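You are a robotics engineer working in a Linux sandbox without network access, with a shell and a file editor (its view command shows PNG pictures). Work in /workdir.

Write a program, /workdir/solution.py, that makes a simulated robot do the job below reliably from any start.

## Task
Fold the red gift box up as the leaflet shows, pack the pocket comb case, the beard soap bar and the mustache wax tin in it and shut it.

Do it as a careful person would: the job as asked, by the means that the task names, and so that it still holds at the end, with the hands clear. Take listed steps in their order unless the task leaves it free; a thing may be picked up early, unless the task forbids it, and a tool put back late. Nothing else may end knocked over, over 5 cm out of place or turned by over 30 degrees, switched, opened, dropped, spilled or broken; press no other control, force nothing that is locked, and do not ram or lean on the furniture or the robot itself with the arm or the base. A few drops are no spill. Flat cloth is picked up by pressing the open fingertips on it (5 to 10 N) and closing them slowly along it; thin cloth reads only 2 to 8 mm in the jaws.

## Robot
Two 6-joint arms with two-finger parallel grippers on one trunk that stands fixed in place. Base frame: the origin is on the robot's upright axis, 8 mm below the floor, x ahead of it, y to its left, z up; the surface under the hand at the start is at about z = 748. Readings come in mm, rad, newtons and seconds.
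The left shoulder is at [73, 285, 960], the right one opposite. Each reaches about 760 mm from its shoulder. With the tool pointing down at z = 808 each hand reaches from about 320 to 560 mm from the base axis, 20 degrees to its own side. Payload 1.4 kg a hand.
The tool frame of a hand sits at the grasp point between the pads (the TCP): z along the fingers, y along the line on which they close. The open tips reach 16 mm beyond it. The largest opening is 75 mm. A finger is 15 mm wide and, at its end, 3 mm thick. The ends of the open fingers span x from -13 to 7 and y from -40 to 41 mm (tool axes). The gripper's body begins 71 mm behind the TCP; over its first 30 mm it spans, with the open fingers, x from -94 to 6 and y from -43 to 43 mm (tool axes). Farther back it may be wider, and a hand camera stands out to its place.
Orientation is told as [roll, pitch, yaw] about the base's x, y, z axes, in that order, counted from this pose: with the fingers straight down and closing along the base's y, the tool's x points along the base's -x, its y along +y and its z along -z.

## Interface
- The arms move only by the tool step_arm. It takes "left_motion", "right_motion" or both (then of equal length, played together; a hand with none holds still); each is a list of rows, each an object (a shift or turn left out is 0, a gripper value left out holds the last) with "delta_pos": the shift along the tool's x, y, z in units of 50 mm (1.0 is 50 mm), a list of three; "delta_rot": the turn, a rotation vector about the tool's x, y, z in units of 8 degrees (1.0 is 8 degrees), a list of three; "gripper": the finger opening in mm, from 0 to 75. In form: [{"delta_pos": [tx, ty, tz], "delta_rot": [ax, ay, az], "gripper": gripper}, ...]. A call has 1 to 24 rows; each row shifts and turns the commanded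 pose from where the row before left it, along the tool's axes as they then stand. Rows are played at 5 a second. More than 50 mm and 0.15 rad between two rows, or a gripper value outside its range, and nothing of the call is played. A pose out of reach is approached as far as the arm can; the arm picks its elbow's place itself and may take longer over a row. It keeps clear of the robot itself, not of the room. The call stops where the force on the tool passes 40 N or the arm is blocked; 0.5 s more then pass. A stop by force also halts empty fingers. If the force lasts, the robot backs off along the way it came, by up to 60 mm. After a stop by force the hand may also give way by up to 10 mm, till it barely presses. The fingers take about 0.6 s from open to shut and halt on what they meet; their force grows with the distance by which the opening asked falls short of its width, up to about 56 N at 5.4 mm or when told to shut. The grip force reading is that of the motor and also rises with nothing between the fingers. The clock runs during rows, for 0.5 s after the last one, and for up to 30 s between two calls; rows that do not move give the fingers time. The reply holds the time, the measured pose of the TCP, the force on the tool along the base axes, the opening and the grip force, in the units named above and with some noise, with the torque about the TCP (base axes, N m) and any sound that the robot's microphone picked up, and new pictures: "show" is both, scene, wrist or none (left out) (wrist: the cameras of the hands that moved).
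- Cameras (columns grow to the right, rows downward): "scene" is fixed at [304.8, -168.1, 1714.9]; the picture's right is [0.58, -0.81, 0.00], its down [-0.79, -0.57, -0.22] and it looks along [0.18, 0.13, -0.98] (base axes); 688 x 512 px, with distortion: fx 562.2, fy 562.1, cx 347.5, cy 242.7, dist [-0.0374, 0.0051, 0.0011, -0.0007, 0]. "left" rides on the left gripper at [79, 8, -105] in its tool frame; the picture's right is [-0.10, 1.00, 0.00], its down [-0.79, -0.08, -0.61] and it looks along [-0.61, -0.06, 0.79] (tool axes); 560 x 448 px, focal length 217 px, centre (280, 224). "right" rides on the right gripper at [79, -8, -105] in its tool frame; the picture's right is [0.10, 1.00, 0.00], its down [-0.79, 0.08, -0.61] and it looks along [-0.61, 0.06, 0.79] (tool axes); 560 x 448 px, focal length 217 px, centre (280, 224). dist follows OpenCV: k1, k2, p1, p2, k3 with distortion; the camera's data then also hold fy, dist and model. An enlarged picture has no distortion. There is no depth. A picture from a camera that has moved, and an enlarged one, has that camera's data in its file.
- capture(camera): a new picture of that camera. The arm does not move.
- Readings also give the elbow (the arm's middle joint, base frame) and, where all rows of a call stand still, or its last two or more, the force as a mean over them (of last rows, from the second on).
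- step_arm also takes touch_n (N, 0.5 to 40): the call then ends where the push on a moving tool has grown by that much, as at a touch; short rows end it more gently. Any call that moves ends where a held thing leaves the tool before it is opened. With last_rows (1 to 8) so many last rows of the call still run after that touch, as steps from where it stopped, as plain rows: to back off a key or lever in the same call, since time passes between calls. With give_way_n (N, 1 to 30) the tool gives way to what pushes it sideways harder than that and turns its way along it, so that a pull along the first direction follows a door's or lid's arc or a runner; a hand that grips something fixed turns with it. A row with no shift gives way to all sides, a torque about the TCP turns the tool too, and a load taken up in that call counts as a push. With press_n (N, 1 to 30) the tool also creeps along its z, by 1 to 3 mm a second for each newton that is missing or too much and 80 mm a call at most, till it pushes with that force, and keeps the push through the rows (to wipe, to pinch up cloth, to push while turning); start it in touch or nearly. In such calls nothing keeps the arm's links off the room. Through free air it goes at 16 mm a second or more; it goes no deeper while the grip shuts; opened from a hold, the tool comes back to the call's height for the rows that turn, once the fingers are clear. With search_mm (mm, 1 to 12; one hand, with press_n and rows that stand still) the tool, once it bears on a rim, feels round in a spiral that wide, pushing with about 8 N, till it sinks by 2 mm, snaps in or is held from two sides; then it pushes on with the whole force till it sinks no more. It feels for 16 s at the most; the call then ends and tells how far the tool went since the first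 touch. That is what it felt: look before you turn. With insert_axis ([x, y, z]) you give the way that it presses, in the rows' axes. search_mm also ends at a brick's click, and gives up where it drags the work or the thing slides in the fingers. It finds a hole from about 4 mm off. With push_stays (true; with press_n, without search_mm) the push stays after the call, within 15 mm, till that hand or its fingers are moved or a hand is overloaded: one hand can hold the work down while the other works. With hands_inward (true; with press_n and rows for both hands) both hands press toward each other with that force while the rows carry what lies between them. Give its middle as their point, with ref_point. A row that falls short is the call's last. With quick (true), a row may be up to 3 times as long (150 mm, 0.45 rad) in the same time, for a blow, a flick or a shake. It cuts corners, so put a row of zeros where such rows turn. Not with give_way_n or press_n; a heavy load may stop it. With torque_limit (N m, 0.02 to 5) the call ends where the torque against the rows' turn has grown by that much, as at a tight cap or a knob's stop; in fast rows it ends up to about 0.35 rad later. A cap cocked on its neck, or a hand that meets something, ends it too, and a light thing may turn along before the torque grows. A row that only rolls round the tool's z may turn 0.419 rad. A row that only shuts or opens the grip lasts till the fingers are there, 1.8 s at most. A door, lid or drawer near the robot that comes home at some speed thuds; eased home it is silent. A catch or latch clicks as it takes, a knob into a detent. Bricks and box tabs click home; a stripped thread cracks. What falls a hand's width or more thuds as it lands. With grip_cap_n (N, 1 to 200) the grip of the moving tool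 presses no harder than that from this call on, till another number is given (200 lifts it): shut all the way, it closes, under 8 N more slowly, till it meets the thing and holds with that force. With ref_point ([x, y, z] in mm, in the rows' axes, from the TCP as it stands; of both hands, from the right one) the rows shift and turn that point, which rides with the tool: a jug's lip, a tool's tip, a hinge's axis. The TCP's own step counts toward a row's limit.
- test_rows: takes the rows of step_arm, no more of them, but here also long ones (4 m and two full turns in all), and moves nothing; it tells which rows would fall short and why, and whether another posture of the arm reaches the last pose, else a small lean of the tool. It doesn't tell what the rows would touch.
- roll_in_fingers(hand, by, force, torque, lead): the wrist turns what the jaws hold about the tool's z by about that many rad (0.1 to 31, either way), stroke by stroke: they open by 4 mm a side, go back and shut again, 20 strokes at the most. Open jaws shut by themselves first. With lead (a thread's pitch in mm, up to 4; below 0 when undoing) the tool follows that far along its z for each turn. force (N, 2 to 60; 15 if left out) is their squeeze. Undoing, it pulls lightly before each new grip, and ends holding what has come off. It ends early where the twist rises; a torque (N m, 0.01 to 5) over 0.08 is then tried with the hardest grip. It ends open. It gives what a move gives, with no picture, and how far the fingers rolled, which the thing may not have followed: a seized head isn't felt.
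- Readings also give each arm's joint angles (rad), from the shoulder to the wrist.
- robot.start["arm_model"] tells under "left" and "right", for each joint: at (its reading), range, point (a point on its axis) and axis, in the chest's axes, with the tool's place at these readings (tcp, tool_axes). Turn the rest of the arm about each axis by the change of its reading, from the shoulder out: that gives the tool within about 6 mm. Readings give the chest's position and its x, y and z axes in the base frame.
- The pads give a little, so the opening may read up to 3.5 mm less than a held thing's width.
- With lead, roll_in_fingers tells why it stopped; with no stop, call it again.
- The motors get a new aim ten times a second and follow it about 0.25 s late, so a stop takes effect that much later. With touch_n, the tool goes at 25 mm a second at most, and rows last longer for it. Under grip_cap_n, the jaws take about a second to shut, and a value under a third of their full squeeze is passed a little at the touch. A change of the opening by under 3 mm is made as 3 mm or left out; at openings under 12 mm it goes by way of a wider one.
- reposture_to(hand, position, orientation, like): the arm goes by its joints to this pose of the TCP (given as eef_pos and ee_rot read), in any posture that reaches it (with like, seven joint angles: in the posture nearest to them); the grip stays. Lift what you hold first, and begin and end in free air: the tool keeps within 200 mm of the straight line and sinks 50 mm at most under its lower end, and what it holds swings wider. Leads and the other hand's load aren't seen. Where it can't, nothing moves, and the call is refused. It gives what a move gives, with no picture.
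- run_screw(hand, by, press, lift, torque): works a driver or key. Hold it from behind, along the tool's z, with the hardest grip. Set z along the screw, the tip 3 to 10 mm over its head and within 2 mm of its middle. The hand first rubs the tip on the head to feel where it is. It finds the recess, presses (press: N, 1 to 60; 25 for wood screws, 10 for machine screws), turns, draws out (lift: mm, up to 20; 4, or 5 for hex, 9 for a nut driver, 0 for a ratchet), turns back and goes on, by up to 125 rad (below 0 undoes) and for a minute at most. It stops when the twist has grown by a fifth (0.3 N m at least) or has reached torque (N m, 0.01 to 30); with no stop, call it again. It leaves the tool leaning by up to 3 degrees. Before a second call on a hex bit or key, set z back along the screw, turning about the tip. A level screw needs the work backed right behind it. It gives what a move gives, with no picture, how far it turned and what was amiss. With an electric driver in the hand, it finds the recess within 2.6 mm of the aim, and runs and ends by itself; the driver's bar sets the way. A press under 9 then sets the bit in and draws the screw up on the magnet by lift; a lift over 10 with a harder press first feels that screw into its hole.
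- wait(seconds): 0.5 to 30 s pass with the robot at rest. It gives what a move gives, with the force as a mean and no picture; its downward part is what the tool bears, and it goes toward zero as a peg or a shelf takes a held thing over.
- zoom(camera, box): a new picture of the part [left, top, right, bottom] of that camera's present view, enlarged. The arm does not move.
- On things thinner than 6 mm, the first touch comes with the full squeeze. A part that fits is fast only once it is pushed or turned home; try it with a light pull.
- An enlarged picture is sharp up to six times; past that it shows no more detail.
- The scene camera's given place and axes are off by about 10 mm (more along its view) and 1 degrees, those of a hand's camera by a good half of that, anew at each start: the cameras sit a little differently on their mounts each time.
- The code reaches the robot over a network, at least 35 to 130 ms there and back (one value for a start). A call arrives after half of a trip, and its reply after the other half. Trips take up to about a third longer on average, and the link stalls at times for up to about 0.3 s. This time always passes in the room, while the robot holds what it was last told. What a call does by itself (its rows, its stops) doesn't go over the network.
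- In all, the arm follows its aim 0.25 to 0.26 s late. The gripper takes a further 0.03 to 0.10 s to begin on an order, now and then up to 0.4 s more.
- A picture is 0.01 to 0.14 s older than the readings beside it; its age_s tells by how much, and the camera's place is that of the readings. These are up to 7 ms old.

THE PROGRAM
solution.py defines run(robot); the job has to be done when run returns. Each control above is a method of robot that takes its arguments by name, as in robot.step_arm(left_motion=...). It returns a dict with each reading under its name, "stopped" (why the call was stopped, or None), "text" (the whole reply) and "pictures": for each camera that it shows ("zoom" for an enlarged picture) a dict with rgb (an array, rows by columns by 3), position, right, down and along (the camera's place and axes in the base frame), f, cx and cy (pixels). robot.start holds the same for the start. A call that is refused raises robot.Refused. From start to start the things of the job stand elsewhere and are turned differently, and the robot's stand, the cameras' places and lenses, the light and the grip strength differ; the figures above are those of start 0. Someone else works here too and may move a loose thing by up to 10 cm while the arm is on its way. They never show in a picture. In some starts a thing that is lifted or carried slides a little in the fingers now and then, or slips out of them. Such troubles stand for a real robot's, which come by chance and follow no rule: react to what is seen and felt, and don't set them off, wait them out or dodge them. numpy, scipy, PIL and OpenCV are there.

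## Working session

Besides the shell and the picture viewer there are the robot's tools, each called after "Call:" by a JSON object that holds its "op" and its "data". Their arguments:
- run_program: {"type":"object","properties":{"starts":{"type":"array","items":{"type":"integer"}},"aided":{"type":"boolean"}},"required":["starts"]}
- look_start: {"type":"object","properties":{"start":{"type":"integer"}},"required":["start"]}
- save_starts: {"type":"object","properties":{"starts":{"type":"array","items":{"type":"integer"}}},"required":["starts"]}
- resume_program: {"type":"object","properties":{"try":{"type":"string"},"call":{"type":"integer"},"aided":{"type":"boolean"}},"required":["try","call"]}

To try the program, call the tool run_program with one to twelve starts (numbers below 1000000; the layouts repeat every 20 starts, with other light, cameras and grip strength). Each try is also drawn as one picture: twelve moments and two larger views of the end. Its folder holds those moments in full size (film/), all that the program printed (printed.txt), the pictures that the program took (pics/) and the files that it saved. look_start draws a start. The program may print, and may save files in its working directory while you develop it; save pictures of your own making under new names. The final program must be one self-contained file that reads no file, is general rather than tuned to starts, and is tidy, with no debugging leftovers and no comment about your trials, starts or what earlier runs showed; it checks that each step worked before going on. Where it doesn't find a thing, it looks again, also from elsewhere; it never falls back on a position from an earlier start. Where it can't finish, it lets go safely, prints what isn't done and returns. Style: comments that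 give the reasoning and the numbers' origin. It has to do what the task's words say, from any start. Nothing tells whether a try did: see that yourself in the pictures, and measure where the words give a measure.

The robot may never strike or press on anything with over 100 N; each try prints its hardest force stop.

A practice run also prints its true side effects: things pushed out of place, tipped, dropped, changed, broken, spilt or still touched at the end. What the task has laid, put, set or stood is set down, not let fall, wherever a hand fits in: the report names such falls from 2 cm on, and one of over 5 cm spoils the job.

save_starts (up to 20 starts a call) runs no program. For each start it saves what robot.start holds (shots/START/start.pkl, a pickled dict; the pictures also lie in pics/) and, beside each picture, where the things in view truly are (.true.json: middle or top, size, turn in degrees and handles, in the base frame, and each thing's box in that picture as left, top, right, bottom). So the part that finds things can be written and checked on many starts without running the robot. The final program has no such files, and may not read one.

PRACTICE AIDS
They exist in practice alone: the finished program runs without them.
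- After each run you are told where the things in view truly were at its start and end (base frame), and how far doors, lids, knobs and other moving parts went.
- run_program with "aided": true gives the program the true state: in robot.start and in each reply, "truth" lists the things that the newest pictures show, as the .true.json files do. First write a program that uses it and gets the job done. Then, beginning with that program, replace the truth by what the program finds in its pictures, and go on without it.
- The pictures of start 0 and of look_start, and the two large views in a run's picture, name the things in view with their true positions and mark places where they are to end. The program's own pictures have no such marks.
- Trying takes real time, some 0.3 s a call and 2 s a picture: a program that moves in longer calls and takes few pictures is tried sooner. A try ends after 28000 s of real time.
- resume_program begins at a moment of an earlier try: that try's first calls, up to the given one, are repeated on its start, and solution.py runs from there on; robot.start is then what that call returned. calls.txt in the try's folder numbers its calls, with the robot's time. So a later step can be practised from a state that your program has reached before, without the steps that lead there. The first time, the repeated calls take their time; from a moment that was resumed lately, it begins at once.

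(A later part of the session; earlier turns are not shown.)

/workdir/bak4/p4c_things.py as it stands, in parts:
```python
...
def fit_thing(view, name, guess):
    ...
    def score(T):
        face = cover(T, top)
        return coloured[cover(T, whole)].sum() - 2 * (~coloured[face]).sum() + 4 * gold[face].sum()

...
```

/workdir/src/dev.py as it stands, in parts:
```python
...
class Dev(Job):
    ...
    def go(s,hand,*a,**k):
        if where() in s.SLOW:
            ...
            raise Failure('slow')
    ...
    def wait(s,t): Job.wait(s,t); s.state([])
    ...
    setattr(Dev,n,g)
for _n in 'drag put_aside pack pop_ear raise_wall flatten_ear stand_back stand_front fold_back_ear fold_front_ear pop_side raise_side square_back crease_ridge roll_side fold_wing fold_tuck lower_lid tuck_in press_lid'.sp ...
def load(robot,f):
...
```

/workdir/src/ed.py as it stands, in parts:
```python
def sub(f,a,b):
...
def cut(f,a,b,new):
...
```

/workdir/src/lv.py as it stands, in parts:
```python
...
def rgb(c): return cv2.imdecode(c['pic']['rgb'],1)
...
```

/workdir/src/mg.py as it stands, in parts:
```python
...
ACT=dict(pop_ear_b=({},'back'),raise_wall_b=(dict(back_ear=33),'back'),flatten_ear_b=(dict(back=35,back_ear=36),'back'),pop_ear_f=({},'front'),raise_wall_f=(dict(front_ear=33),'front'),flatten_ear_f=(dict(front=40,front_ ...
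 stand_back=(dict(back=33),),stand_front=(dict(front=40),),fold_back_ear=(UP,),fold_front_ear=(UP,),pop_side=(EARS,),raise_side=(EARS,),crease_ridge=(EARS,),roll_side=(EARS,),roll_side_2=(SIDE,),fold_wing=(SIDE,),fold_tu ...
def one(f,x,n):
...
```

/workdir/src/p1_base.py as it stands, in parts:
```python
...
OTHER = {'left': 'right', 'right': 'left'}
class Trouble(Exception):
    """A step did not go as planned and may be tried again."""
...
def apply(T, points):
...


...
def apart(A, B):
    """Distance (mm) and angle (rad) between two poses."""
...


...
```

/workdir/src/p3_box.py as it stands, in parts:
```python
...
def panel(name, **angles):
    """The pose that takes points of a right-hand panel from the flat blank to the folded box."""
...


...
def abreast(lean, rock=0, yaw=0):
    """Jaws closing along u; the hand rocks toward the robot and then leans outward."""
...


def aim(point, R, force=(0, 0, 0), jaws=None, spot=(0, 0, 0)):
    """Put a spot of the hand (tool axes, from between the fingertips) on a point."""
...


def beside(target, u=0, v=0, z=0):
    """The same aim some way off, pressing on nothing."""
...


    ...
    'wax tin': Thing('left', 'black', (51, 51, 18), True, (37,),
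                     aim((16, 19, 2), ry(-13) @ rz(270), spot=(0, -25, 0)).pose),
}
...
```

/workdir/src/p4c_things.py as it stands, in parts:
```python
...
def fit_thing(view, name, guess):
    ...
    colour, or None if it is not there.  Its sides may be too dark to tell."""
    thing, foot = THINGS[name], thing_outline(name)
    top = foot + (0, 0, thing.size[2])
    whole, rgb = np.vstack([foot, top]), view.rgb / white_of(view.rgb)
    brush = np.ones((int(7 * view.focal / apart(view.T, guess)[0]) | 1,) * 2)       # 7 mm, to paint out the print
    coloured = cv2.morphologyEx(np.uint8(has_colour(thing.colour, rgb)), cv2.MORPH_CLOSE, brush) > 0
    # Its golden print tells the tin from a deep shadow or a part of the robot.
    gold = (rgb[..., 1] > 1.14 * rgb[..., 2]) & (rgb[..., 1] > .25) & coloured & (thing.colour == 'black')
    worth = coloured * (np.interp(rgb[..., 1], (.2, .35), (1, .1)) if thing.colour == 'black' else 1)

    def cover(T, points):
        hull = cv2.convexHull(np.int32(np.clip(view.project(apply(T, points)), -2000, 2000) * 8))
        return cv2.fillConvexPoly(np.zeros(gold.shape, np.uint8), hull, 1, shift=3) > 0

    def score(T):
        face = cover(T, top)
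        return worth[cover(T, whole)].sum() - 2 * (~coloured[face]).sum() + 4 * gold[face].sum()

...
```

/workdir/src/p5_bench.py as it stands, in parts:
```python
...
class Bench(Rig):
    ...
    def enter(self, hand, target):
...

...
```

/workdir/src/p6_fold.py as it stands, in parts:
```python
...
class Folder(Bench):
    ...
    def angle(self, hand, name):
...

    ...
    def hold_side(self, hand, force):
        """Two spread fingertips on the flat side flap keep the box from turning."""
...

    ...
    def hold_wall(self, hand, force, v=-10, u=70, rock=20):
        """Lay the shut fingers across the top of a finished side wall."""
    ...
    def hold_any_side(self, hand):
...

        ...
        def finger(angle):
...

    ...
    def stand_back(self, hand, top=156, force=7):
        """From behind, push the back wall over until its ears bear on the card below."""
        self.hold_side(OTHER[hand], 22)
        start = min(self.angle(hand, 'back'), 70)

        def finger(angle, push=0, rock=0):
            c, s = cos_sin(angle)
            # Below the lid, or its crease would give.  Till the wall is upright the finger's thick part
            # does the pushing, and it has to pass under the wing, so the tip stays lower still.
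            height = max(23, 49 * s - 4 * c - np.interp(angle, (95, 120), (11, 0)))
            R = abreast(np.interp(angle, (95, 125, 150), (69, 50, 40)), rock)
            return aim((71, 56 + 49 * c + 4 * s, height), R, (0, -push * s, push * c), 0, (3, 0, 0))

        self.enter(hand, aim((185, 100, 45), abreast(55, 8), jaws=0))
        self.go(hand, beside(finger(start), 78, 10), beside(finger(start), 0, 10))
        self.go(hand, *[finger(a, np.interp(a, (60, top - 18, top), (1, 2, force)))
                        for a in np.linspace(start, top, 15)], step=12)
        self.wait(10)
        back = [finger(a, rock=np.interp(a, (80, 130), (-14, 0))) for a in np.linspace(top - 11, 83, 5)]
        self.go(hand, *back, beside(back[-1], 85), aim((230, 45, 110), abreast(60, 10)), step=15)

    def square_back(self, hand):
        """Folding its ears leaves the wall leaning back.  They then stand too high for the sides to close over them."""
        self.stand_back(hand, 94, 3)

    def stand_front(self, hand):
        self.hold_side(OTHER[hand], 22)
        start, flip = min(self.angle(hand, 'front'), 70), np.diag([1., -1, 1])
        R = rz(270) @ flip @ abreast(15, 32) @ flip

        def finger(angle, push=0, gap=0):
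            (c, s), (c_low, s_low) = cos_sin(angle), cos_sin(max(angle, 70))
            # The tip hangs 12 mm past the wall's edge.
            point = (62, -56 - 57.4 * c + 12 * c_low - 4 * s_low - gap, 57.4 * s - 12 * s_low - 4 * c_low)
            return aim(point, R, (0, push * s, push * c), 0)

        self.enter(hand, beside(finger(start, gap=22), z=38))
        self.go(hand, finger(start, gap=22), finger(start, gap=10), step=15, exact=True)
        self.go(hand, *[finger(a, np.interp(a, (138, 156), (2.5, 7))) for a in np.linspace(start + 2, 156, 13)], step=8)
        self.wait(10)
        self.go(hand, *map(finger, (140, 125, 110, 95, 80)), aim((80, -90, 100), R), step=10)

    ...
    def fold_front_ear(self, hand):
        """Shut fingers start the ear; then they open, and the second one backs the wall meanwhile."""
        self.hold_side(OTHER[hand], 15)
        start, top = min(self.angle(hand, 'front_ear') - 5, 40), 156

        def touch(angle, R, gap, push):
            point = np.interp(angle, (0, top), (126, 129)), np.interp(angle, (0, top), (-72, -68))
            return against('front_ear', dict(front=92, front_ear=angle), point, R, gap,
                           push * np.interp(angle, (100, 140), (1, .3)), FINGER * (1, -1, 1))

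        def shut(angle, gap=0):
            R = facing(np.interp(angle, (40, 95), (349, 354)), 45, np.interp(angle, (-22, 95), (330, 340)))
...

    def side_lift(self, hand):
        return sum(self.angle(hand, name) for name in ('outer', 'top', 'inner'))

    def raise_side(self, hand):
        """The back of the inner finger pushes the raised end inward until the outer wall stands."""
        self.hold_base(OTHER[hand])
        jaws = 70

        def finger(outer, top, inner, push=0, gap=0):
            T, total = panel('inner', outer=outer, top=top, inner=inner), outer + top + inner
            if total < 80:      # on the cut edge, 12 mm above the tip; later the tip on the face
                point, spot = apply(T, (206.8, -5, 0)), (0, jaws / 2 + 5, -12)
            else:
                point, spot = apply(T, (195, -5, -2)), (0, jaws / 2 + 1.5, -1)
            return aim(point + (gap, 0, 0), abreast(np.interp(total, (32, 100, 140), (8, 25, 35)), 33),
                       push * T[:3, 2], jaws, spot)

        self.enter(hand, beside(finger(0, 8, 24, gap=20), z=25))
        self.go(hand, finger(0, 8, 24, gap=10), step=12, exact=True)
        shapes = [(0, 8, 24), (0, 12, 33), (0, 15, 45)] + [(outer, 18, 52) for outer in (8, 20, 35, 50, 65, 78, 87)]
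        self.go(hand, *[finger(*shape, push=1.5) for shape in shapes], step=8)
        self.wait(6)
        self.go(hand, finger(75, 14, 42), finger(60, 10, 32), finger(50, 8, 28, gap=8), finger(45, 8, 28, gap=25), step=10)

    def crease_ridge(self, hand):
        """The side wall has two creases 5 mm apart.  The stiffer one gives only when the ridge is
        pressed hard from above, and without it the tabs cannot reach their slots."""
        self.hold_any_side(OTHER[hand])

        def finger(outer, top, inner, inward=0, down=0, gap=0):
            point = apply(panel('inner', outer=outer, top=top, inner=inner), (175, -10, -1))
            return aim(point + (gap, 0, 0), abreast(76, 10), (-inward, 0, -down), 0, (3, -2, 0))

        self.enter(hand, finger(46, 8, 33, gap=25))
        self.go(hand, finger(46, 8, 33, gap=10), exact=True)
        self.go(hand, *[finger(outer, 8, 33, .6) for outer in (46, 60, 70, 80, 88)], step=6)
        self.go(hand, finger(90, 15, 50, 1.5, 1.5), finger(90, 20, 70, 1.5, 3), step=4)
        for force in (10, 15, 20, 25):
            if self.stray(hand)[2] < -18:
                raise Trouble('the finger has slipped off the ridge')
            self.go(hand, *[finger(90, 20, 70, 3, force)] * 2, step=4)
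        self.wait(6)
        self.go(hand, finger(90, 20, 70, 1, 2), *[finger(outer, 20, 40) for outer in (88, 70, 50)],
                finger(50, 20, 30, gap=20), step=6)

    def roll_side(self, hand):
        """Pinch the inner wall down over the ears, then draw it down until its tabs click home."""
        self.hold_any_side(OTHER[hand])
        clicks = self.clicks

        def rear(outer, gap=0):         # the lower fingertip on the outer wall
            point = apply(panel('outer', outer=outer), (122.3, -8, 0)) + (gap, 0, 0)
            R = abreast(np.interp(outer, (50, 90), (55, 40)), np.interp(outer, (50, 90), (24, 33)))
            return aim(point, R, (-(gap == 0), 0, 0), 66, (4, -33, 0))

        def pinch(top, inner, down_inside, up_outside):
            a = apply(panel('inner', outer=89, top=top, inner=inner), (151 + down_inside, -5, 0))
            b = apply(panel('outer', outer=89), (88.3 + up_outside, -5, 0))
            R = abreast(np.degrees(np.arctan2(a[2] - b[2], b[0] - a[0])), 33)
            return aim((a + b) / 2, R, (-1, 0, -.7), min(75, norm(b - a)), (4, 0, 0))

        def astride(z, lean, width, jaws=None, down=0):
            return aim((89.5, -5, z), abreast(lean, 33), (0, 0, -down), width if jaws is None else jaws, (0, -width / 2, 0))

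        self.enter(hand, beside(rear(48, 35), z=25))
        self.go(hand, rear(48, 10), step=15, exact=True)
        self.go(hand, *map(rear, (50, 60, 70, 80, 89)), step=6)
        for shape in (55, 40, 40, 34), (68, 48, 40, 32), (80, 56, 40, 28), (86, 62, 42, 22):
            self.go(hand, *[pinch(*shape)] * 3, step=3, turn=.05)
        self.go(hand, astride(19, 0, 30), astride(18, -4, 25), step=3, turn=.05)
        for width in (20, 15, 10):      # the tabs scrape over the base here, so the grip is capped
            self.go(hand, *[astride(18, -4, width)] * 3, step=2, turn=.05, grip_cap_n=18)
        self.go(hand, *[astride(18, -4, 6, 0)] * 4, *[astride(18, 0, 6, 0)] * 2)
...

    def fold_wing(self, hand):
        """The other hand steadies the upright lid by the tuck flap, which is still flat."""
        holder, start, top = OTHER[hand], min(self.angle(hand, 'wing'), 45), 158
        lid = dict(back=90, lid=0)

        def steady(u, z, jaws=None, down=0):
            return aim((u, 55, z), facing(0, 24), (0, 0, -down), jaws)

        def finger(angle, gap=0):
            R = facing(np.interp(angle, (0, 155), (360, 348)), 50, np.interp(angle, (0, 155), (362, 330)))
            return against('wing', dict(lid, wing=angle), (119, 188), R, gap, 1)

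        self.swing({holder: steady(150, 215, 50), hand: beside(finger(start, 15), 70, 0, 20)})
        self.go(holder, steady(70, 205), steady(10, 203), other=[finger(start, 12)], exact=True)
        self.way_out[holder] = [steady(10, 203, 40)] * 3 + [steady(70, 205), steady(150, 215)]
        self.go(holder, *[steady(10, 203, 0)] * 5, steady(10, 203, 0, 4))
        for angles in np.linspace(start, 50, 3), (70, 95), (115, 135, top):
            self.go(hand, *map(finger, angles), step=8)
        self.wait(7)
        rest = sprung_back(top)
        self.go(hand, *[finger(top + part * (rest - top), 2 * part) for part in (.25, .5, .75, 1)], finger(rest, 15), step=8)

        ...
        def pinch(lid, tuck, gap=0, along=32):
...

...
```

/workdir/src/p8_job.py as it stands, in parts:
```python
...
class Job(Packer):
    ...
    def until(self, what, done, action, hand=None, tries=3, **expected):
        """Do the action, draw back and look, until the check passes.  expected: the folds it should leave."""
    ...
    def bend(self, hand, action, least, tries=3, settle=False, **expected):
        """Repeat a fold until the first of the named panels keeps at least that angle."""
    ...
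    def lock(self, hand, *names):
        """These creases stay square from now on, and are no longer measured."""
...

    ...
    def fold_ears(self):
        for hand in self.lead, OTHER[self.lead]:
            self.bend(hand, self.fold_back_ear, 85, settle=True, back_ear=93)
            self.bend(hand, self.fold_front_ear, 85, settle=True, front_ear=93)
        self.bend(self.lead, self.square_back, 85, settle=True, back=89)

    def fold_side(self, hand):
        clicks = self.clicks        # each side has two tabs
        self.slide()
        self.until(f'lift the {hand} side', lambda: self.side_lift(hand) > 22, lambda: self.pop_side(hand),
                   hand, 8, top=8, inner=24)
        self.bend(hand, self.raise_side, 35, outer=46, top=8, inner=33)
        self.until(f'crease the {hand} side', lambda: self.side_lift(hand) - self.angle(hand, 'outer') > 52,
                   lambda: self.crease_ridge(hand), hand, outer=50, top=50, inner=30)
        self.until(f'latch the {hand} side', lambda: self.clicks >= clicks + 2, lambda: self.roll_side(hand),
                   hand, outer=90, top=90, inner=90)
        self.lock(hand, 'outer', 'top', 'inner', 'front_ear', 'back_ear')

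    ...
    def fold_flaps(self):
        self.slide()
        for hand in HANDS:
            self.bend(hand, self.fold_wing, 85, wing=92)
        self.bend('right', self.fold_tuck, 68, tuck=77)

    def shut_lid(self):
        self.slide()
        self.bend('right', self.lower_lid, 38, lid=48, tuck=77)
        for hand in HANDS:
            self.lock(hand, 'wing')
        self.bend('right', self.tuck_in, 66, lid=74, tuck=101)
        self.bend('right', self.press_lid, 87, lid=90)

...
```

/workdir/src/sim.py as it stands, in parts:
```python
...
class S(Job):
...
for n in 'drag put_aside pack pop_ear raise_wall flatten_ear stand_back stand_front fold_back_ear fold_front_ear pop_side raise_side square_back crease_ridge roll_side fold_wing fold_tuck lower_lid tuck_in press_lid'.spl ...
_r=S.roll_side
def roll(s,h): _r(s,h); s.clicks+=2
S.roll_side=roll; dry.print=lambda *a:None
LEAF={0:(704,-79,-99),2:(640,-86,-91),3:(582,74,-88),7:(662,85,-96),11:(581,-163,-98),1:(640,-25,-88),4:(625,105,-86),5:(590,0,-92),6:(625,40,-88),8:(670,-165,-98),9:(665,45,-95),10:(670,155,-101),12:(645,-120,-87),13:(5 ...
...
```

View /workdir/v/a.png

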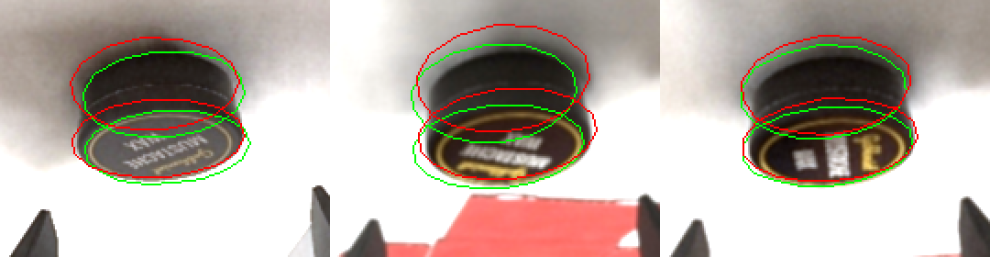

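```bash
cd /workdir/src; export OMP_NUM_THREADS=1; grep -h click ../runs/117*/o.txt | awk '{print $3}' | sort | uniq -c; cat > e.py <<'EOF'
from ed import *
sub('p4c_things.py',"return worth[cover","return coloured[cover")
sub('p4c_things.py',"    worth = coloured * (np.interp(rgb[..., 1], (.2, .35), (1, .1)) if thing.colour == 'black' else 1)\n","")
sub('p3_box.py','aim((16, 19, 2)','aim((14, 19, 2)')
cut('p6_fold.py','    def square_back','        self.hold_side(OTHER[hand], 22)\n        start, flip','''    def stand_front(self, hand, top=156, force=7):
''')
sub('p6_fold.py','''        self.go(hand, *[finger(a, np.interp(a, (138, 156), (2.5, 7))) for a in np.linspace(start + 2, 156, 13)], step=8)
        self.wait(10)
        self.go(hand, *map(finger, (140, 125, 110, 95, 80)), aim((80, -90, 100), R), step=10)''','''        self.go(hand, *[finger(a, np.interp(a, (top - 18, top), (2.5, force)))
                        for a in np.linspace(start + 2, top, 13)], step=8)
        self.wait(10)
        self.go(hand, *map(finger, np.linspace(top, 80, 6)[1:]), aim((80, -90, 100), R), step=10)''')
sub('p8_job.py','''        self.bend(self.lead, self.square_back, 85, settle=True, back=89)
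''','''        # Folding its ears may leave a wall leaning out.  They would then stand too high for the sides to close over.
        self.bend(self.lead, lambda hand: self.stand_back(hand, 94, 3), 85, settle=True, back=89)
        self.bend(self.lead, lambda hand: self.stand_front(hand, 94, 3), 85, settle=True, front=89)
''')
sub('p6_fold.py',"start, top = min(self.angle(hand, 'front_ear') - 5, 40), 156","start, top = 40 if self.angle(hand, 'front_ear') > 45 else -20, 156")
cut('p6_fold.py','        self.enter(hand, finger(46, 8, 33, gap=25))','        for force in (10, 15','''        bent = np.clip(self.side_bend(hand) - 15, 33, 70)
        self.enter(hand, finger(44, 8, bent, gap=25))
        self.go(hand, finger(44, 8, bent, gap=10), exact=True)
        self.go(hand, *[finger(outer, 8, bent, .6) for outer in (44, 60, 70, 80, 88)], step=6)
        self.go(hand, finger(90, 15, max(bent, 50), 1.5, 1.5), finger(90, 20, 70, 1.5, 3), step=4)
''')
cut('p6_fold.py','    def side_lift','    def raise_side','''    def side_bend(self, hand):
        """The ridge's two creases lie too close together for the cameras to tell them apart."""
        return self.angle(hand, 'top') + self.angle(hand, 'inner')

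    def side_lift(self, hand):
        return self.angle(hand, 'outer') + self.side_bend(hand)

''')
sub('p6_fold.py',"        clicks = self.clicks\n","")
cut('p6_fold.py','        def rear(outer','        def pinch(top, inner','''        def rear(outer, gap=0, push=0):     # the lower fingertip on the outer wall, the upper one over the flap's end
            point = apply(panel('outer', outer=outer), (130, -8, 0)) + (gap, 0, 0)
            R = abreast(np.interp(outer, (50, 90), (55, 45)), np.interp(outer, (50, 90), (24, 30)))
            return aim(point, R, (-push, 0, 0), 74, (4, -37, 0))

''')
cut('p6_fold.py','        self.enter(hand, beside(rear(48','    def fold_wing','''        self.enter(hand, beside(rear(46, 35), z=35))
        self.go(hand, rear(46, 5), step=15, exact=True)
        try:
            self.go(hand, *[rear(outer, push=1) for outer in (50, 60, 70, 80, 89)], step=6)
            for shape in (54, 16, 34, 38), (55, 40, 40, 34), (68, 48, 40, 32), (80, 56, 40, 28), (86, 62, 42, 22):
                self.go(hand, *[pinch(*shape)] * 3, step=3, turn=.05)
                if self.arms[hand].width > pinch(*shape).jaws + 10:
                    raise Trouble('the flap stands edgewise in the jaws')
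            self.go(hand, astride(19, 0, 30), astride(18, -4, 25), step=3, turn=.05)
            for width in 20, 15, 10:        # the tabs scrape over the base here, so the grip is capped
                self.go(hand, *[astride(18, -4, width)] * 3, step=2, turn=.05, grip_cap_n=18)
            self.go(hand, *[astride(18, -4, 6, 0)] * 4, *[astride(18, 0, 6, 0)] * 2)
            self.go(hand, *[astride(18, 0, 6, 0)] * 5, grip_cap_n=3)
            for z in 12, 8:
                self.go(hand, *[astride(z, 0, 6, 0, 7)] * 4, step=.7)
            self.go(hand, astride(12, 0, 6, 0), *[astride(14, 0, 50)] * 4, step=4)
        finally:
            # Out by the way in: a wall that has not latched springs open and would hang in rising jaws.
            self.go(hand, astride(34, 20, 74), *map(rear, (88, 70, 46)), beside(rear(46, 35), z=35), step=10, grip_cap_n=200)

    def latch_side(self, hand):
        if self.angle(hand, 'outer') > 80:      # the tabs stand in their slots; a press on the ridge seats them
            self.hold_wall(hand, 18)
        else:
            self.hold_any_side(OTHER[hand])
            if self.side_bend(hand) < 90:       # bent any farther, the flap would duck under the finger
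                self.crease_ridge(hand)
            self.roll_side(hand)

''')
sub('p6_fold.py','''cannot reach their slots."""
        self.hold_any_side(OTHER[hand])

''','''cannot reach their slots."""
''')
sub('p6_fold.py','''until its tabs click home."""
        self.hold_any_side(OTHER[hand])

''','''until its tabs click home."""
''')
cut('p8_job.py',"        self.until(f'crease the","        self.lock(hand, 'outer'","""        self.until(f'latch the {hand} side', lambda: self.clicks >= clicks + 2, lambda: self.latch_side(hand),
                   hand, 4, outer=90, top=90, inner=90)
""")
sub('p8_job.py',"self.fold_tuck, 68, tuck=77","self.fold_tuck, 60, tuck=73")
sub('p8_job.py',"38, lid=48, tuck=77","38, lid=48, tuck=73")
for f in 'dev.py','sim.py': sub(f,'square_back crease_ridge roll_side','latch_side')
sub('sim.py','_r=S.roll_side','_r=S.latch_side'); sub('sim.py','S.roll_side=roll','S.latch_side=roll')
sub('mg.py','crease_ridge=(EARS,),roll_side=(EARS,),roll_side_2=(SIDE,)','latch_side=(EARS,)')
sub('ev.py',"'roll'","'roll','latch'")
EOF
python3 e.py; sh mk.sh; python3 mg.py "[383,399]" latch_side;  python3 mg.py "[372,398]" fold_front_ear; grep -h " roll_side \| crease_ridge " ../runs/117*/o.txt | grep -c mv; grep -h "crease_ridge:18" ../runs/117*/trace.txt | cut -c1-100 | head -16
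```

```text
     13 roll_side:30
latch_side 383 body 14 roll_side:30 p11 [18, 19, 21] joint 10 crease_ridge:17 j5 [10, 11, 11]
latch_side 399 body 29 roll_side:30 p11 [34, 35, 37] joint 10 crease_ridge:17 j5 [10, 11, 11]
fold_front_ear 372 body 26 fold_front_ear:22 p8 [29, 31, 31] joint 3 fold_front_ear:22 j3 [4, 5, 6]
fold_front_ear 398 body 52 fold_front_ear:22 p8 [56, 57, 58] joint 8 fold_front_ear:22 j3 [10, 10, 12]
9
671 crease_ridge:18 L[142.2  -5.5  78.4] g0 F[1 0 0]  Lo=50 Lt=50
809 crease_ridge:18 R[143.7  -8.3  73.7] g0 F[-1  0 -2] box[-1.8 -0.5  0. ] Rfe=92 Ro=46 Rt=54
696 crease_ridge:18 L[143.5  -7.   73.2] g0 F[-1  0 -1]  Lo=50 Lt=54
820 crease_ridge:18 R[145.7  -4.8  74.5] g0 F[-1  0 -1]  Ro=52 Rt=56
664 crease_ridge:18 L[146.7  -6.8  75.7] g0 F[ 0 -1  1]  Lo=51 Lt=56
794 crease_ridge:18 R[144.3  -8.   75.4] g0 F[-1 -1 -1]  Ro=51 Rt=57
533 crease_ridge:18 L[143.8  -5.9  76. ] g0 F[-1 -1  0] box[-0.4 -2.1  0.1] Lo=50 Lt=52
650 crease_ridge:18 R[144.9  -5.9  72.5] g0 F[-1  0 -1]  Ro=46 Rt=53
775 crease_ridge:18 L[140.8  -8.6  76.1] g0 F[-1 -1  1]  Lo=50 Lt=54
681 crease_ridge:18 L[143.1  -6.8  75. ] g0 F[-1  0  0]  Lo=50 Lt=53
806 crease_ridge:18 R[144.6  -8.9  70.3] g0 F[-1  0  0]  Ro=50 Rt=57
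615 crease_ridge:18 L[143.3  -6.4  76.4] g0 F[-1 -1  1]  Lo=50 Lt=53
737 crease_ridge:18 R[144.5  -7.5  74.9] g0 F[ 0 -1  1]  Ro=51 Rt=56
721 crease_ridge:18 L[141.4  -5.6  75.5] g0 F[-1  0 -1]  Lfe=99 Li=43 Lo=50 Lt=34
574 crease_ridge:18 L[143.9  -6.4  74.8] g0 F[-2  0  0]  Lo=51 Lt=53
701 crease_ridge:18 R[144.7  -5.8  73.8] g0 F[ 0  0 -2]  Ro=50 Rt=52
```

Call:
{"op": "run_program", "data": {"starts": [20,21,24,28,30,33,35,36,37,39], "aided": true}}

```text
start 20: the program ran to its end; ended at 2283 s after 1209 calls; force stops 0; side effects: none; picture: runs/118_start20/film.png
truly, at the start (base frame, mm): red gift box middle [396.0, -114.0, 738.0], turned -63.0 degrees; pocket comb case middle [626.0, -272.0, 745.0], turned -112.0 degrees; red gift box inside top [400.0, -112.0, 739.0], turned -63.0 degrees; beard soap bar middle [349.0, -385.0, 747.0], turned 56.0 degrees; mustache wax tin middle [573.0, 156.0, 746.0], turned 122.0 degrees; red gift box left inner wall middle [316.0, 47.0, 738.0], turned to 0.0 degrees (shut 90.0, open 0.0); red gift box left wall top middle [330.0, 19.0, 738.0], turned to 0.0 degrees (shut 90.0, open 0.0); red gift box left front ear middle [272.0, -52.0, 738.0], turned to -0.0 degrees (shut 90.0, open 0.0); red gift box left outer wall middle [344.0, -9.0, 738.0], turned to -0.0 degrees (shut 90.0, open 0.0); red gift box right front ear middle [371.0, -250.0, 738.0], turned to -0.0 degrees (shut 90.0, open 0.0); red gift box front wall middle [320.0, -152.0, 738.0], turned to 0.0 degrees (shut 90.0, open 0.0); red gift box left back ear middle [421.0, 22.0, 738.0], turned to 0.0 degrees (shut 90.0, open 0.0); red gift box right outer wall middle [448.0, -219.0, 738.0], turned to -0.0 degrees (shut 90.0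, open 0.0); red gift box right wall top middle [462.0, -247.0, 738.0], turned to 0.0 degrees (shut 90.0, open 0.0); red gift box right inner wall middle [476.0, -274.0, 738.0], turned to 0.0 degrees (shut 90.0, open 0.0); red gift box back wall middle [472.0, -76.0, 738.0], turned to -0.0 degrees (shut 90.0, open 0.0)
truly, at the end (base frame, mm): red gift box middle [391.0, -7.0, 738.0], turned -91.0 degrees; pocket comb case middle [362.0, -15.0, 747.0], turned -95.0 degrees; red gift box inside top [395.0, -7.0, 739.0], turned -91.0 degrees; mustache wax tin middle [417.0, 38.0, 748.0], turned -154.0 degrees; red gift box right wall top middle [389.0, -93.0, 797.0], turned to 88.1 degrees (shut 90.0, open 0.0); red gift box left wall top middle [393.0, 79.0, 796.0], turned to 94.9 degrees (shut 90.0, open 0.0); red gift box left front ear middle [361.0, 80.0, 766.0], turned to 89.5 degrees (shut 90.0, open 0.0); red gift box right outer wall middle [389.0, -96.0, 768.0], turned to 89.6 degrees (shut 90.0, open 0.0); red gift box right inner wall middle [389.0, -91.0, 768.0], turned to 91.8 degrees (shut 90.0, open 0.0); red gift box left outer wall middle [393.0, 81.0, 768.0], turned to 89.6 degrees (shut 90.0, open 0.0); red gift box right lid wing middle [388.0, -84.0, 773.0], turned to 97.6 degrees (shut 90.0, open 0.0); red gift box left lid wing middle [392.0, 72.0, 773.0], turned to 91.6 degrees (shut 90.0, open 0.0); red gift box left inner wall middle [393.0, 76.0, 768.0], turned to 84.3 degrees (shut 90.0, open 0.0); red gift box right back ear middle [420.0, -94.0, 765.0], turned to 89.5 degrees (shut 90.0, open 0.0); red gift box left back ear middle [424.0, 78.0, 765.0], turned to 89.5 degrees (shut 90.0, open 0.0); red gift box lid middle [391.0, -7.0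, 794.0], turned to 91.3 degrees (shut 90.0, open 0.0)
truly, parts that move: red gift box left inner wall turns from 90 (shut) to 0 (open) degrees: 0 at the start, 0 to 107.6 on the way, 84.3 at the end; red gift box left wall top turns from 90 (shut) to 0 (open) degrees: 0 at the start, -1.6 to 95.9 on the way, 94.9 at the end; red gift box left front ear turns from 90 (shut) to 0 (open) degrees: -0 at the start, -27.5 to 159.7 on the way, 89.5 at the end; red gift box left outer wall turns from 90 (shut) to 0 (open) degrees: -0 at the start, -0.1 to 90.5 on the way, 89.6 at the end; red gift box right front ear turns from 90 (shut) to 0 (open) degrees: -0 at the start, -29 to 155.4 on the way, 89.5 at the end; red gift box front wall turns from 90 (shut) to 0 (open) degrees: 0 at the start, 0 to 152.7 on the way, 89.4 at the end; red gift box left back ear turns from 90 (shut) to 0 (open) degrees: 0 at the start, -27.6 to 154.7 on the way, 89.5 at the end; red gift box right outer wall turns from 90 (shut) to 0 (open) degrees: -0 at the start, -1.9 to 90.5 on the way, 89.6 at the end

start 21: the program ran to its end; ended at 2329 s after 1207 calls; force stops 0; side effects: none; picture: runs/118_start21/film.png
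truly, at the start (base frame, mm): red gift box middle [290.0, -95.0, 749.0], turned -98.0 degrees; pocket comb case middle [489.0, -337.0, 756.0], turned -169.0 degrees; red gift box inside top [294.0, -96.0, 750.0], turned -98.0 degrees; beard soap bar middle [489.0, -420.0, 757.0], turned 154.0 degrees; mustache wax tin middle [392.0, 210.0, 757.0], turned 49.0 degrees; red gift box left outer wall middle [307.0, 21.0, 749.0], turned to -0.0 degrees (shut 90.0, open 0.0); red gift box left front ear middle [223.0, 26.0, 749.0], turned to -0.0 degrees (shut 90.0, open 0.0); red gift box left wall top middle [311.0, 52.0, 749.0], turned to 0.0 degrees (shut 90.0, open 0.0); red gift box left inner wall middle [315.0, 83.0, 749.0], turned to 0.0 degrees (shut 90.0, open 0.0); red gift box front wall middle [206.0, -84.0, 749.0], turned to 0.0 degrees (shut 90.0, open 0.0); red gift box left back ear middle [388.0, 2.0, 749.0], turned to 0.0 degrees (shut 90.0, open 0.0); red gift box back wall middle [374.0, -107.0, 749.0], turned to -0.0 degrees (shut 90.0, open 0.0); red gift box left lid wing middle [473.0, -18.0, 749.0], turned to 0.0 degrees (shut 90.0, open 0.0); red gift box right front ear middle [192.0, -193.0, 749.0], turned to -0.0 degrees (shut 90.0, open 0.0); red gift box right outer wall middle [274.0, -212.0, 749.0], turned to -0.0 degrees (shut 90.0, open 0.0); red gift box lid middle [457.0, -119.0, 749.0], turned to -0.0 degrees (shut 90.0, open 0.0)
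truly, at the end (base frame, mm): red gift box middle [400.0, 2.0, 749.0], turned -90.0 degrees; pocket comb case middle [369.0, -17.0, 758.0], turned -90.0 degrees; red gift box inside top [404.0, 2.0, 750.0], turned -90.0 degrees; mustache wax tin middle [423.0, 41.0, 759.0], turned 109.0 degrees; red gift box left wall top middle [401.0, 89.0, 807.0], turned to 91.3 degrees (shut 90.0, open 0.0); red gift box right wall top middle [400.0, -84.0, 807.0], turned to 87.9 degrees (shut 90.0, open 0.0); red gift box left outer wall middle [401.0, 91.0, 778.0], turned to 89.6 degrees (shut 90.0, open 0.0); red gift box right outer wall middle [400.0, -86.0, 778.0], turned to 89.6 degrees (shut 90.0, open 0.0); red gift box left inner wall middle [401.0, 86.0, 778.0], turned to 88.5 degrees (shut 90.0, open 0.0); red gift box right inner wall middle [400.0, -81.0, 779.0], turned to 92.1 degrees (shut 90.0, open 0.0); red gift box right lid wing middle [399.0, -76.0, 783.0], turned to 93.3 degrees (shut 90.0, open 0.0); red gift box left lid wing middle [400.0, 80.0, 783.0], turned to 95.3 degrees (shut 90.0, open 0.0); red gift box left back ear middle [432.0, 88.0, 776.0], turned to 89.5 degrees (shut 90.0, open 0.0); red gift box lid middle [400.0, 2.0, 805.0], turned to 90.9 degrees (shut 90.0, open 0.0); red gift box front wall middle [344.0, 3.0, 778.0], turned to 89.2 degrees (shut 90.0, open 0.0); red gift box tuck flap middle [346.0, 3.0, 777.0], turned to 88.7 degrees (shut 90.0, open 0.0)
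truly, parts that move: red gift box left outer wall turns from 90 (shut) to 0 (open) degrees: -0 at the start, -0.1 to 90.5 on the way, 89.6 at the end; red gift box left front ear turns from 90 (shut) to 0 (open) degrees: -0 at the start, -34.4 to 157.8 on the way, 89.5 at the end; red gift box left wall top turns from 90 (shut) to 0 (open) degrees: 0 at the start, -0.8 to 95.3 on the way, 91.3 at the end; red gift box left inner wall turns from 90 (shut) to 0 (open) degrees: 0 at the start, 0 to 109.5 on the way, 88.5 at the end; red gift box front wall turns from 90 (shut) to 0 (open) degrees: 0 at the start, 0 to 154.6 on the way, 89.2 at the end; red gift box left back ear turns from 90 (shut) to 0 (open) degrees: 0 at the start, -29.2 to 154.7 on the way, 89.5 at the end; red gift box back wall turns from 90 (shut) to 0 (open) degrees: -0 at the start, -0 to 153.1 on the way, 91.3 at the end; red gift box left lid wing turns from 90 (shut) to 0 (open) degrees: 0 at the start, -0.3 to 161 on the way, 95.3 at the end

start 24: the program ran to its end; ended at 1751 s after 1043 calls; force stops 0; side effects: none; picture: runs/118_start24/film.png
truly, at the start (base frame, mm): red gift box middle [353.0, -10.0, 731.0], turned -66.0 degrees; pocket comb case middle [558.0, -299.0, 738.0], turned 145.0 degrees; red gift box inside top [357.0, -9.0, 732.0], turned -66.0 degrees; beard soap bar middle [425.0, -281.0, 740.0], turned 122.0 degrees; mustache wax tin middle [389.0, 324.0, 739.0], turned -144.0 degrees; red gift box left outer wall middle [305.0, 97.0, 731.0], turned to -0.0 degrees (shut 90.0, open 0.0); red gift box left wall top middle [292.0, 125.0, 731.0], turned to 0.0 degrees (shut 90.0, open 0.0); red gift box left back ear middle [384.0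, 125.0, 731.0], turned to 0.0 degrees (shut 90.0, open 0.0); red gift box left inner wall middle [279.0, 153.0, 731.0], turned to 0.0 degrees (shut 90.0, open 0.0); red gift box left front ear middle [232.0, 56.0, 731.0], turned to -0.0 degrees (shut 90.0, open 0.0); red gift box back wall middle [431.0, 25.0, 731.0], turned to -0.0 degrees (shut 90.0, open 0.0); red gift box front wall middle [276.0, -45.0, 731.0], turned to 0.0 degrees (shut 90.0, open 0.0); red gift box left lid wing middle [467.0, 153.0, 731.0], turned to 0.0 degrees (shut 90.0, open 0.0); red gift box lid middle [507.0, 59.0, 731.0], turned to -0.0 degrees (shut 90.0, open 0.0); red gift box right outer wall middle [402.0, -117.0, 731.0], turned to -0.0 degrees (shut 90.0, open 0.0); red gift box right back ear middle [475.0, -77.0, 731.0], turned to 0.0 degrees (shut 90.0, open 0.0)
truly, at the end (base frame, mm): red gift box middle [398.0, -4.0, 731.0], turned -91.0 degrees; pocket comb case middle [374.0, -12.0, 740.0], turned -96.0 degrees; red gift box inside top [402.0, -4.0, 732.0], turned -91.0 degrees; mustache wax tin middle [425.0, 39.0, 741.0], turned -80.0 degrees; red gift box right wall top middle [397.0, -91.0, 790.0], turned to 87.8 degrees (shut 90.0, open 0.0); red gift box left wall top middle [400.0, 82.0, 789.0], turned to 95.6 degrees (shut 90.0, open 0.0); red gift box right outer wall middle [397.0, -93.0, 761.0], turned to 89.6 degrees (shut 90.0, open 0.0); red gift box left front ear middle [368.0, 82.0, 759.0], turned to 89.5 degrees (shut 90.0, open 0.0); red gift box right inner wall middle [397.0, -88.0, 761.0], turned to 92.2 degrees (shut 90.0, open 0.0); red gift box right lid wing middle [396.0, -83.0, 766.0], turned to 92.5 degrees (shut 90.0, open 0.0); red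 gift box left outer wall middle [400.0, 84.0, 761.0], turned to 89.6 degrees (shut 90.0, open 0.0); red gift box left inner wall middle [399.0, 79.0, 760.0], turned to 84.5 degrees (shut 90.0, open 0.0); red gift box left lid wing middle [399.0, 74.0, 766.0], turned to 94.7 degrees (shut 90.0, open 0.0); red gift box right back ear middle [428.0, -91.0, 758.0], turned to 89.5 degrees (shut 90.0, open 0.0); red gift box left back ear middle [430.0, 81.0, 758.0], turned to 89.6 degrees (shut 90.0, open 0.0); red gift box lid middle [398.0, -4.0, 787.0], turned to 91.0 degrees (shut 90.0, open 0.0)
truly, parts that move: red gift box left outer wall turns from 90 (shut) to 0 (open) degrees: -0 at the start, -0 to 90.5 on the way, 89.6 at the end; red gift box left wall top turns from 90 (shut) to 0 (open) degrees: 0 at the start, -0.7 to 101.6 on the way, 95.6 at the end; red gift box left back ear turns from 90 (shut) to 0 (open) degrees: 0 at the start, -27.7 to 158.8 on the way, 89.6 at the end; red gift box left inner wall turns from 90 (shut) to 0 (open) degrees: 0 at the start, -0.2 to 106.9 on the way, 84.5 at the end; red gift box left front ear turns from 90 (shut) to 0 (open) degrees: -0 at the start, -27.5 to 156.5 on the way, 89.5 at the end; red gift box back wall turns from 90 (shut) to 0 (open) degrees: -0 at the start, -0 to 152.7 on the way, 91.2 at the end; red gift box front wall turns from 90 (shut) to 0 (open) degrees: 0 at the start, 0 to 152.9 on the way, 89.2 at the end; red gift box left lid wing turns from 90 (shut) to 0 (open) degrees: 0 at the start, -0.2 to 160 on the way, 94.7 at the end

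start 28: the program ran to its end; ended at 1791 s after 1024 calls; force stops 0; side effects: none; picture: runs/118_start28/film.png
truly, at the start (base frame, mm): red gift box middle [429.0, -61.0, 736.0], turned -110.0 degrees; pocket comb case middle [557.0, -470.0, 743.0], turned -111.0 degrees; red gift box inside top [433.0, -62.0, 737.0], turned -110.0 degrees; beard soap bar middle [263.0, -482.0, 745.0], turned 108.0 degrees; mustache wax tin middle [470.0, 219.0, 744.0], turned 149.0 degrees; red gift box right inner wall middle [369.0, -230.0, 736.0], turned to 0.0 degrees (shut 90.0, open 0.0); red gift box right wall top middle [379.0, -201.0, 736.0], turned to 0.0 degrees (shut 90.0, open 0.0); red gift box right front ear middle [313.0, -137.0, 736.0], turned to -0.0 degrees (shut 90.0, open 0.0); red gift box right outer wall middle [390.0, -172.0, 736.0], turned to -0.0 degrees (shut 90.0, open 0.0); red gift box right back ear middle [470.0, -193.0, 736.0], turned to 0.0 degrees (shut 90.0, open 0.0); red gift box left inner wall middle [489.0, 108.0, 736.0], turned to 0.0 degrees (shut 90.0, open 0.0); red gift box front wall middle [349.0, -33.0, 736.0], turned to 0.0 degrees (shut 90.0, open 0.0); red gift box right lid wing middle [555.0, -214.0, 736.0], turned to 0.0 degrees (shut 90.0, open 0.0); red gift box left front ear middle [387.0, 71.0, 736.0], turned to -0.0 degrees (shut 90.0, open 0.0); red gift box left wall top middle [479.0, 79.0, 736.0], turned to 0.0 degrees (shut 90.0, open 0.0); red gift box back wall middle [509.0, -90.0, 736.0], turned to -0.0 degrees (shut 90.0, open 0.0)
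truly, at the end (base frame, mm): red gift box middle [414.0, 1.0, 736.0], turned -95.0 degrees; pocket comb case middle [388.0, -8.0, 745.0], turned 81.0 degrees; red gift box inside top [417.0, 1.0, 737.0], turned -95.0 degrees; mustache wax tin middle [442.0, 43.0, 746.0], turned -125.0 degrees; red gift box right lid wing middle [404.0, -76.0, 813.0], turned to 96.5 degrees (shut 90.0, open 0.0); red gift box right wall top middle [406.0, -85.0, 795.0], turned to 88.1 degrees (shut 90.0, open 0.0); red gift box left lid wing middle [417.0, 78.0, 813.0], turned to 96.4 degrees (shut 90.0, open 0.0); red gift box left wall top middle [421.0, 87.0, 794.0], turned to 94.9 degrees (shut 90.0, open 0.0); red gift box left front ear middle [390.0, 89.0, 763.0], turned to 89.5 degrees (shut 90.0, open 0.0); red gift box right outer wall middle [406.0, -87.0, 766.0], turned to 89.6 degrees (shut 90.0, open 0.0); red gift box right inner wall middle [407.0, -83.0, 766.0], turned to 91.8 degrees (shut 90.0, open 0.0); red gift box left outer wall middle [421.0, 89.0, 766.0], turned to 89.6 degrees (shut 90.0, open 0.0); red gift box left inner wall middle [420.0, 84.0, 766.0], turned to 84.4 degrees (shut 90.0, open 0.0); red gift box right back ear middle [437.0, -87.0, 763.0], turned to 89.5 degrees (shut 90.0, open 0.0); red gift box tuck flap middle [361.0, 5.0, 851.0], turned to 68.2 degrees (shut 90.0, open 0.0); red gift box lid middle [426.0, 0.0, 829.0], turned to 49.8 degrees (shut 90.0, open 0.0)
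truly, parts that move: red gift box right inner wall turns from 90 (shut) to 0 (open) degrees: 0 at the start, 0 to 109.5 on the way, 91.8 at the end; red gift box right wall top turns from 90 (shut) to 0 (open) degrees: 0 at the start, -0.2 to 103.4 on the way, 88.1 at the end; red gift box right front ear turns from 90 (shut) to 0 (open) degrees: -0 at the start, -35.9 to 156.7 on the way, 89.5 at the end; red gift box right outer wall turns from 90 (shut) to 0 (open) degrees: -0 at the start, -0.8 to 90.5 on the way, 89.6 at the end; red gift box right back ear turns from 90 (shut) to 0 (open) degrees: 0 at the start, -29.5 to 157.8 on the way, 89.5 at the end; red gift box left inner wall turns from 90 (shut) to 0 (open) degrees: 0 at the start, 0 to 100.5 on the way, 84.4 at the end; red gift box front wall turns from 90 (shut) to 0 (open) degrees: 0 at the start, 0 to 154.6 on the way, 90.8 at the end; red gift box right lid wing turns from 90 (shut) to 0 (open) degrees: 0 at the start, 0 to 163.1 on the way, 96.5 at the end

start 30: the program ran to its end; ended at 2474 s after 1325 calls; force stops 0; side effects: none; picture: runs/118_start30/film.png
truly, at the start (base frame, mm): red gift box middle [346.0, 60.0, 735.0], turned -110.0 degrees; pocket comb case middle [451.0, -203.0, 742.0], turned -157.0 degrees; red gift box inside top [350.0, 59.0, 736.0], turned -110.0 degrees; beard soap bar middle [345.0, -346.0, 743.0], turned -72.0 degrees; mustache wax tin middle [405.0, 336.0, 743.0], turned -1.0 degrees; red gift box right inner wall middle [285.0, -108.0, 735.0], turned to 0.0 degrees (shut 90.0, open 0.0); red gift box right wall top middle [295.0, -79.0, 735.0], turned to 0.0 degrees (shut 90.0, open 0.0); red gift box right outer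 wall middle [306.0, -50.0, 735.0], turned to -0.0 degrees (shut 90.0, open 0.0); red gift box right back ear middle [387.0, -72.0, 735.0], turned to 0.0 degrees (shut 90.0, open 0.0); red gift box right front ear middle [230.0, -15.0, 735.0], turned to -0.0 degrees (shut 90.0, open 0.0); red gift box front wall middle [267.0, 89.0, 735.0], turned to 0.0 degrees (shut 90.0, open 0.0); red gift box right lid wing middle [472.0, -94.0, 735.0], turned to 0.0 degrees (shut 90.0, open 0.0); red gift box left front ear middle [306.0, 193.0, 735.0], turned to -0.0 degrees (shut 90.0, open 0.0); red gift box left outer wall middle [387.0, 171.0, 735.0], turned to -0.0 degrees (shut 90.0, open 0.0); red gift box left wall top middle [398.0, 200.0, 735.0], turned to 0.0 degrees (shut 90.0, open 0.0); red gift box back wall middle [426.0, 31.0, 735.0], turned to -0.0 degrees (shut 90.0, open 0.0)
truly, at the end (base frame, mm): red gift box middle [401.0, -5.0, 735.0], turned -97.0 degrees; pocket comb case middle [371.0, -16.0, 744.0], turned -96.0 degrees; red gift box inside top [405.0, -5.0, 736.0], turned -97.0 degrees; beard soap bar middle [424.0, -38.0, 745.0], turned 85.0 degrees; mustache wax tin middle [426.0, 37.0, 745.0], turned 53.0 degrees; red gift box right lid wing middle [388.0, -82.0, 812.0], turned to 95.9 degrees (shut 90.0, open 0.0); red gift box right wall top middle [390.0, -90.0, 793.0], turned to 89.7 degrees (shut 90.0, open 0.0); red gift box left lid wing middle [409.0, 73.0, 812.0], turned to 96.0 degrees (shut 90.0, open 0.0); red gift box left wall top middle [412.0, 81.0, 793.0], turned to 96.6 degrees (shut 90.0, open 0.0); red gift box left front ear middle [381.0, 85.0, 762.0], turned to 89.5 degrees (shut 90.0, open 0.0); red gift box right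 outer wall middle [390.0, -92.0, 764.0], turned to 89.6 degrees (shut 90.0, open 0.0); red gift box left outer wall middle [412.0, 83.0, 764.0], turned to 89.6 degrees (shut 90.0, open 0.0); red gift box left inner wall middle [412.0, 78.0, 764.0], turned to 83.6 degrees (shut 90.0, open 0.0); red gift box right back ear middle [420.0, -94.0, 762.0], turned to 89.5 degrees (shut 90.0, open 0.0); red gift box left back ear middle [443.0, 77.0, 762.0], turned to 89.5 degrees (shut 90.0, open 0.0); red gift box tuck flap middle [349.0, 2.0, 849.0], turned to 70.3 degrees (shut 90.0, open 0.0)
truly, parts that move: red gift box right inner wall turns from 90 (shut) to 0 (open) degrees: 0 at the start, 0 to 97.4 on the way, 90.4 at the end; red gift box right wall top turns from 90 (shut) to 0 (open) degrees: 0 at the start, -0.2 to 102.5 on the way, 89.7 at the end; red gift box right outer wall turns from 90 (shut) to 0 (open) degrees: -0 at the start, -4.3 to 90.5 on the way, 89.6 at the end; red gift box right back ear turns from 90 (shut) to 0 (open) degrees: 0 at the start, -31.3 to 157.9 on the way, 89.5 at the end; red gift box right front ear turns from 90 (shut) to 0 (open) degrees: -0 at the start, -29.9 to 156.4 on the way, 89.5 at the end; red gift box front wall turns from 90 (shut) to 0 (open) degrees: 0 at the start, 0 to 153 on the way, 90.8 at the end; red gift box right lid wing turns from 90 (shut) to 0 (open) degrees: 0 at the start, 0 to 162 on the way, 95.9 at the end; red gift box left front ear turns from 90 (shut) to 0 (open) degrees: -0 at the start, -27.5 to 156.6 on the way, 89.5 at the end

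start 33: the program ran to its end; ended at 1514 s after 887 calls; force stops 0; side effects: none; picture: runs/118_start33/film.png
truly, at the start (base frame, mm): red gift box middle [328.0, 72.0, 750.0], turned -101.0 degrees; pocket comb case middle [502.0, -202.0, 757.0], turned 141.0 degrees; red gift box inside top [331.0, 71.0, 751.0], turned -101.0 degrees; beard soap bar middle [301.0, -310.0, 758.0], turned 112.0 degrees; mustache wax tin middle [292.0, 377.0, 758.0], turned 29.0 degrees; red gift box right inner wall middle [295.0, -104.0, 750.0], turned to 0.0 degrees (shut 90.0, open 0.0); red gift box right wall top middle [300.0, -74.0, 750.0], turned to 0.0 degrees (shut 90.0, open 0.0); red gift box right outer wall middle [306.0, -43.0, 750.0], turned to -0.0 degrees (shut 90.0, open 0.0); red gift box right back ear middle [389.0, -52.0, 750.0], turned to 0.0 degrees (shut 90.0, open 0.0); red gift box right front ear middle [225.0, -21.0, 750.0], turned to -0.0 degrees (shut 90.0, open 0.0); red gift box left front ear middle [266.0, 196.0, 750.0], turned to -0.0 degrees (shut 90.0, open 0.0); red gift box left outer wall middle [349.0, 188.0, 750.0], turned to -0.0 degrees (shut 90.0, open 0.0); red gift box front wall middle [244.0, 88.0, 750.0], turned to 0.0 degrees (shut 90.0, open 0.0); red gift box left wall top middle [355.0, 218.0, 750.0], turned to 0.0 degrees (shut 90.0, open 0.0); red gift box right lid wing middle [477.0, -59.0, 750.0], turned to 0.0 degrees (shut 90.0, open 0.0); red gift box left inner wall middle [360.0, 249.0, 750.0], turned to 0.0 degrees (shut 90.0, open 0.0)
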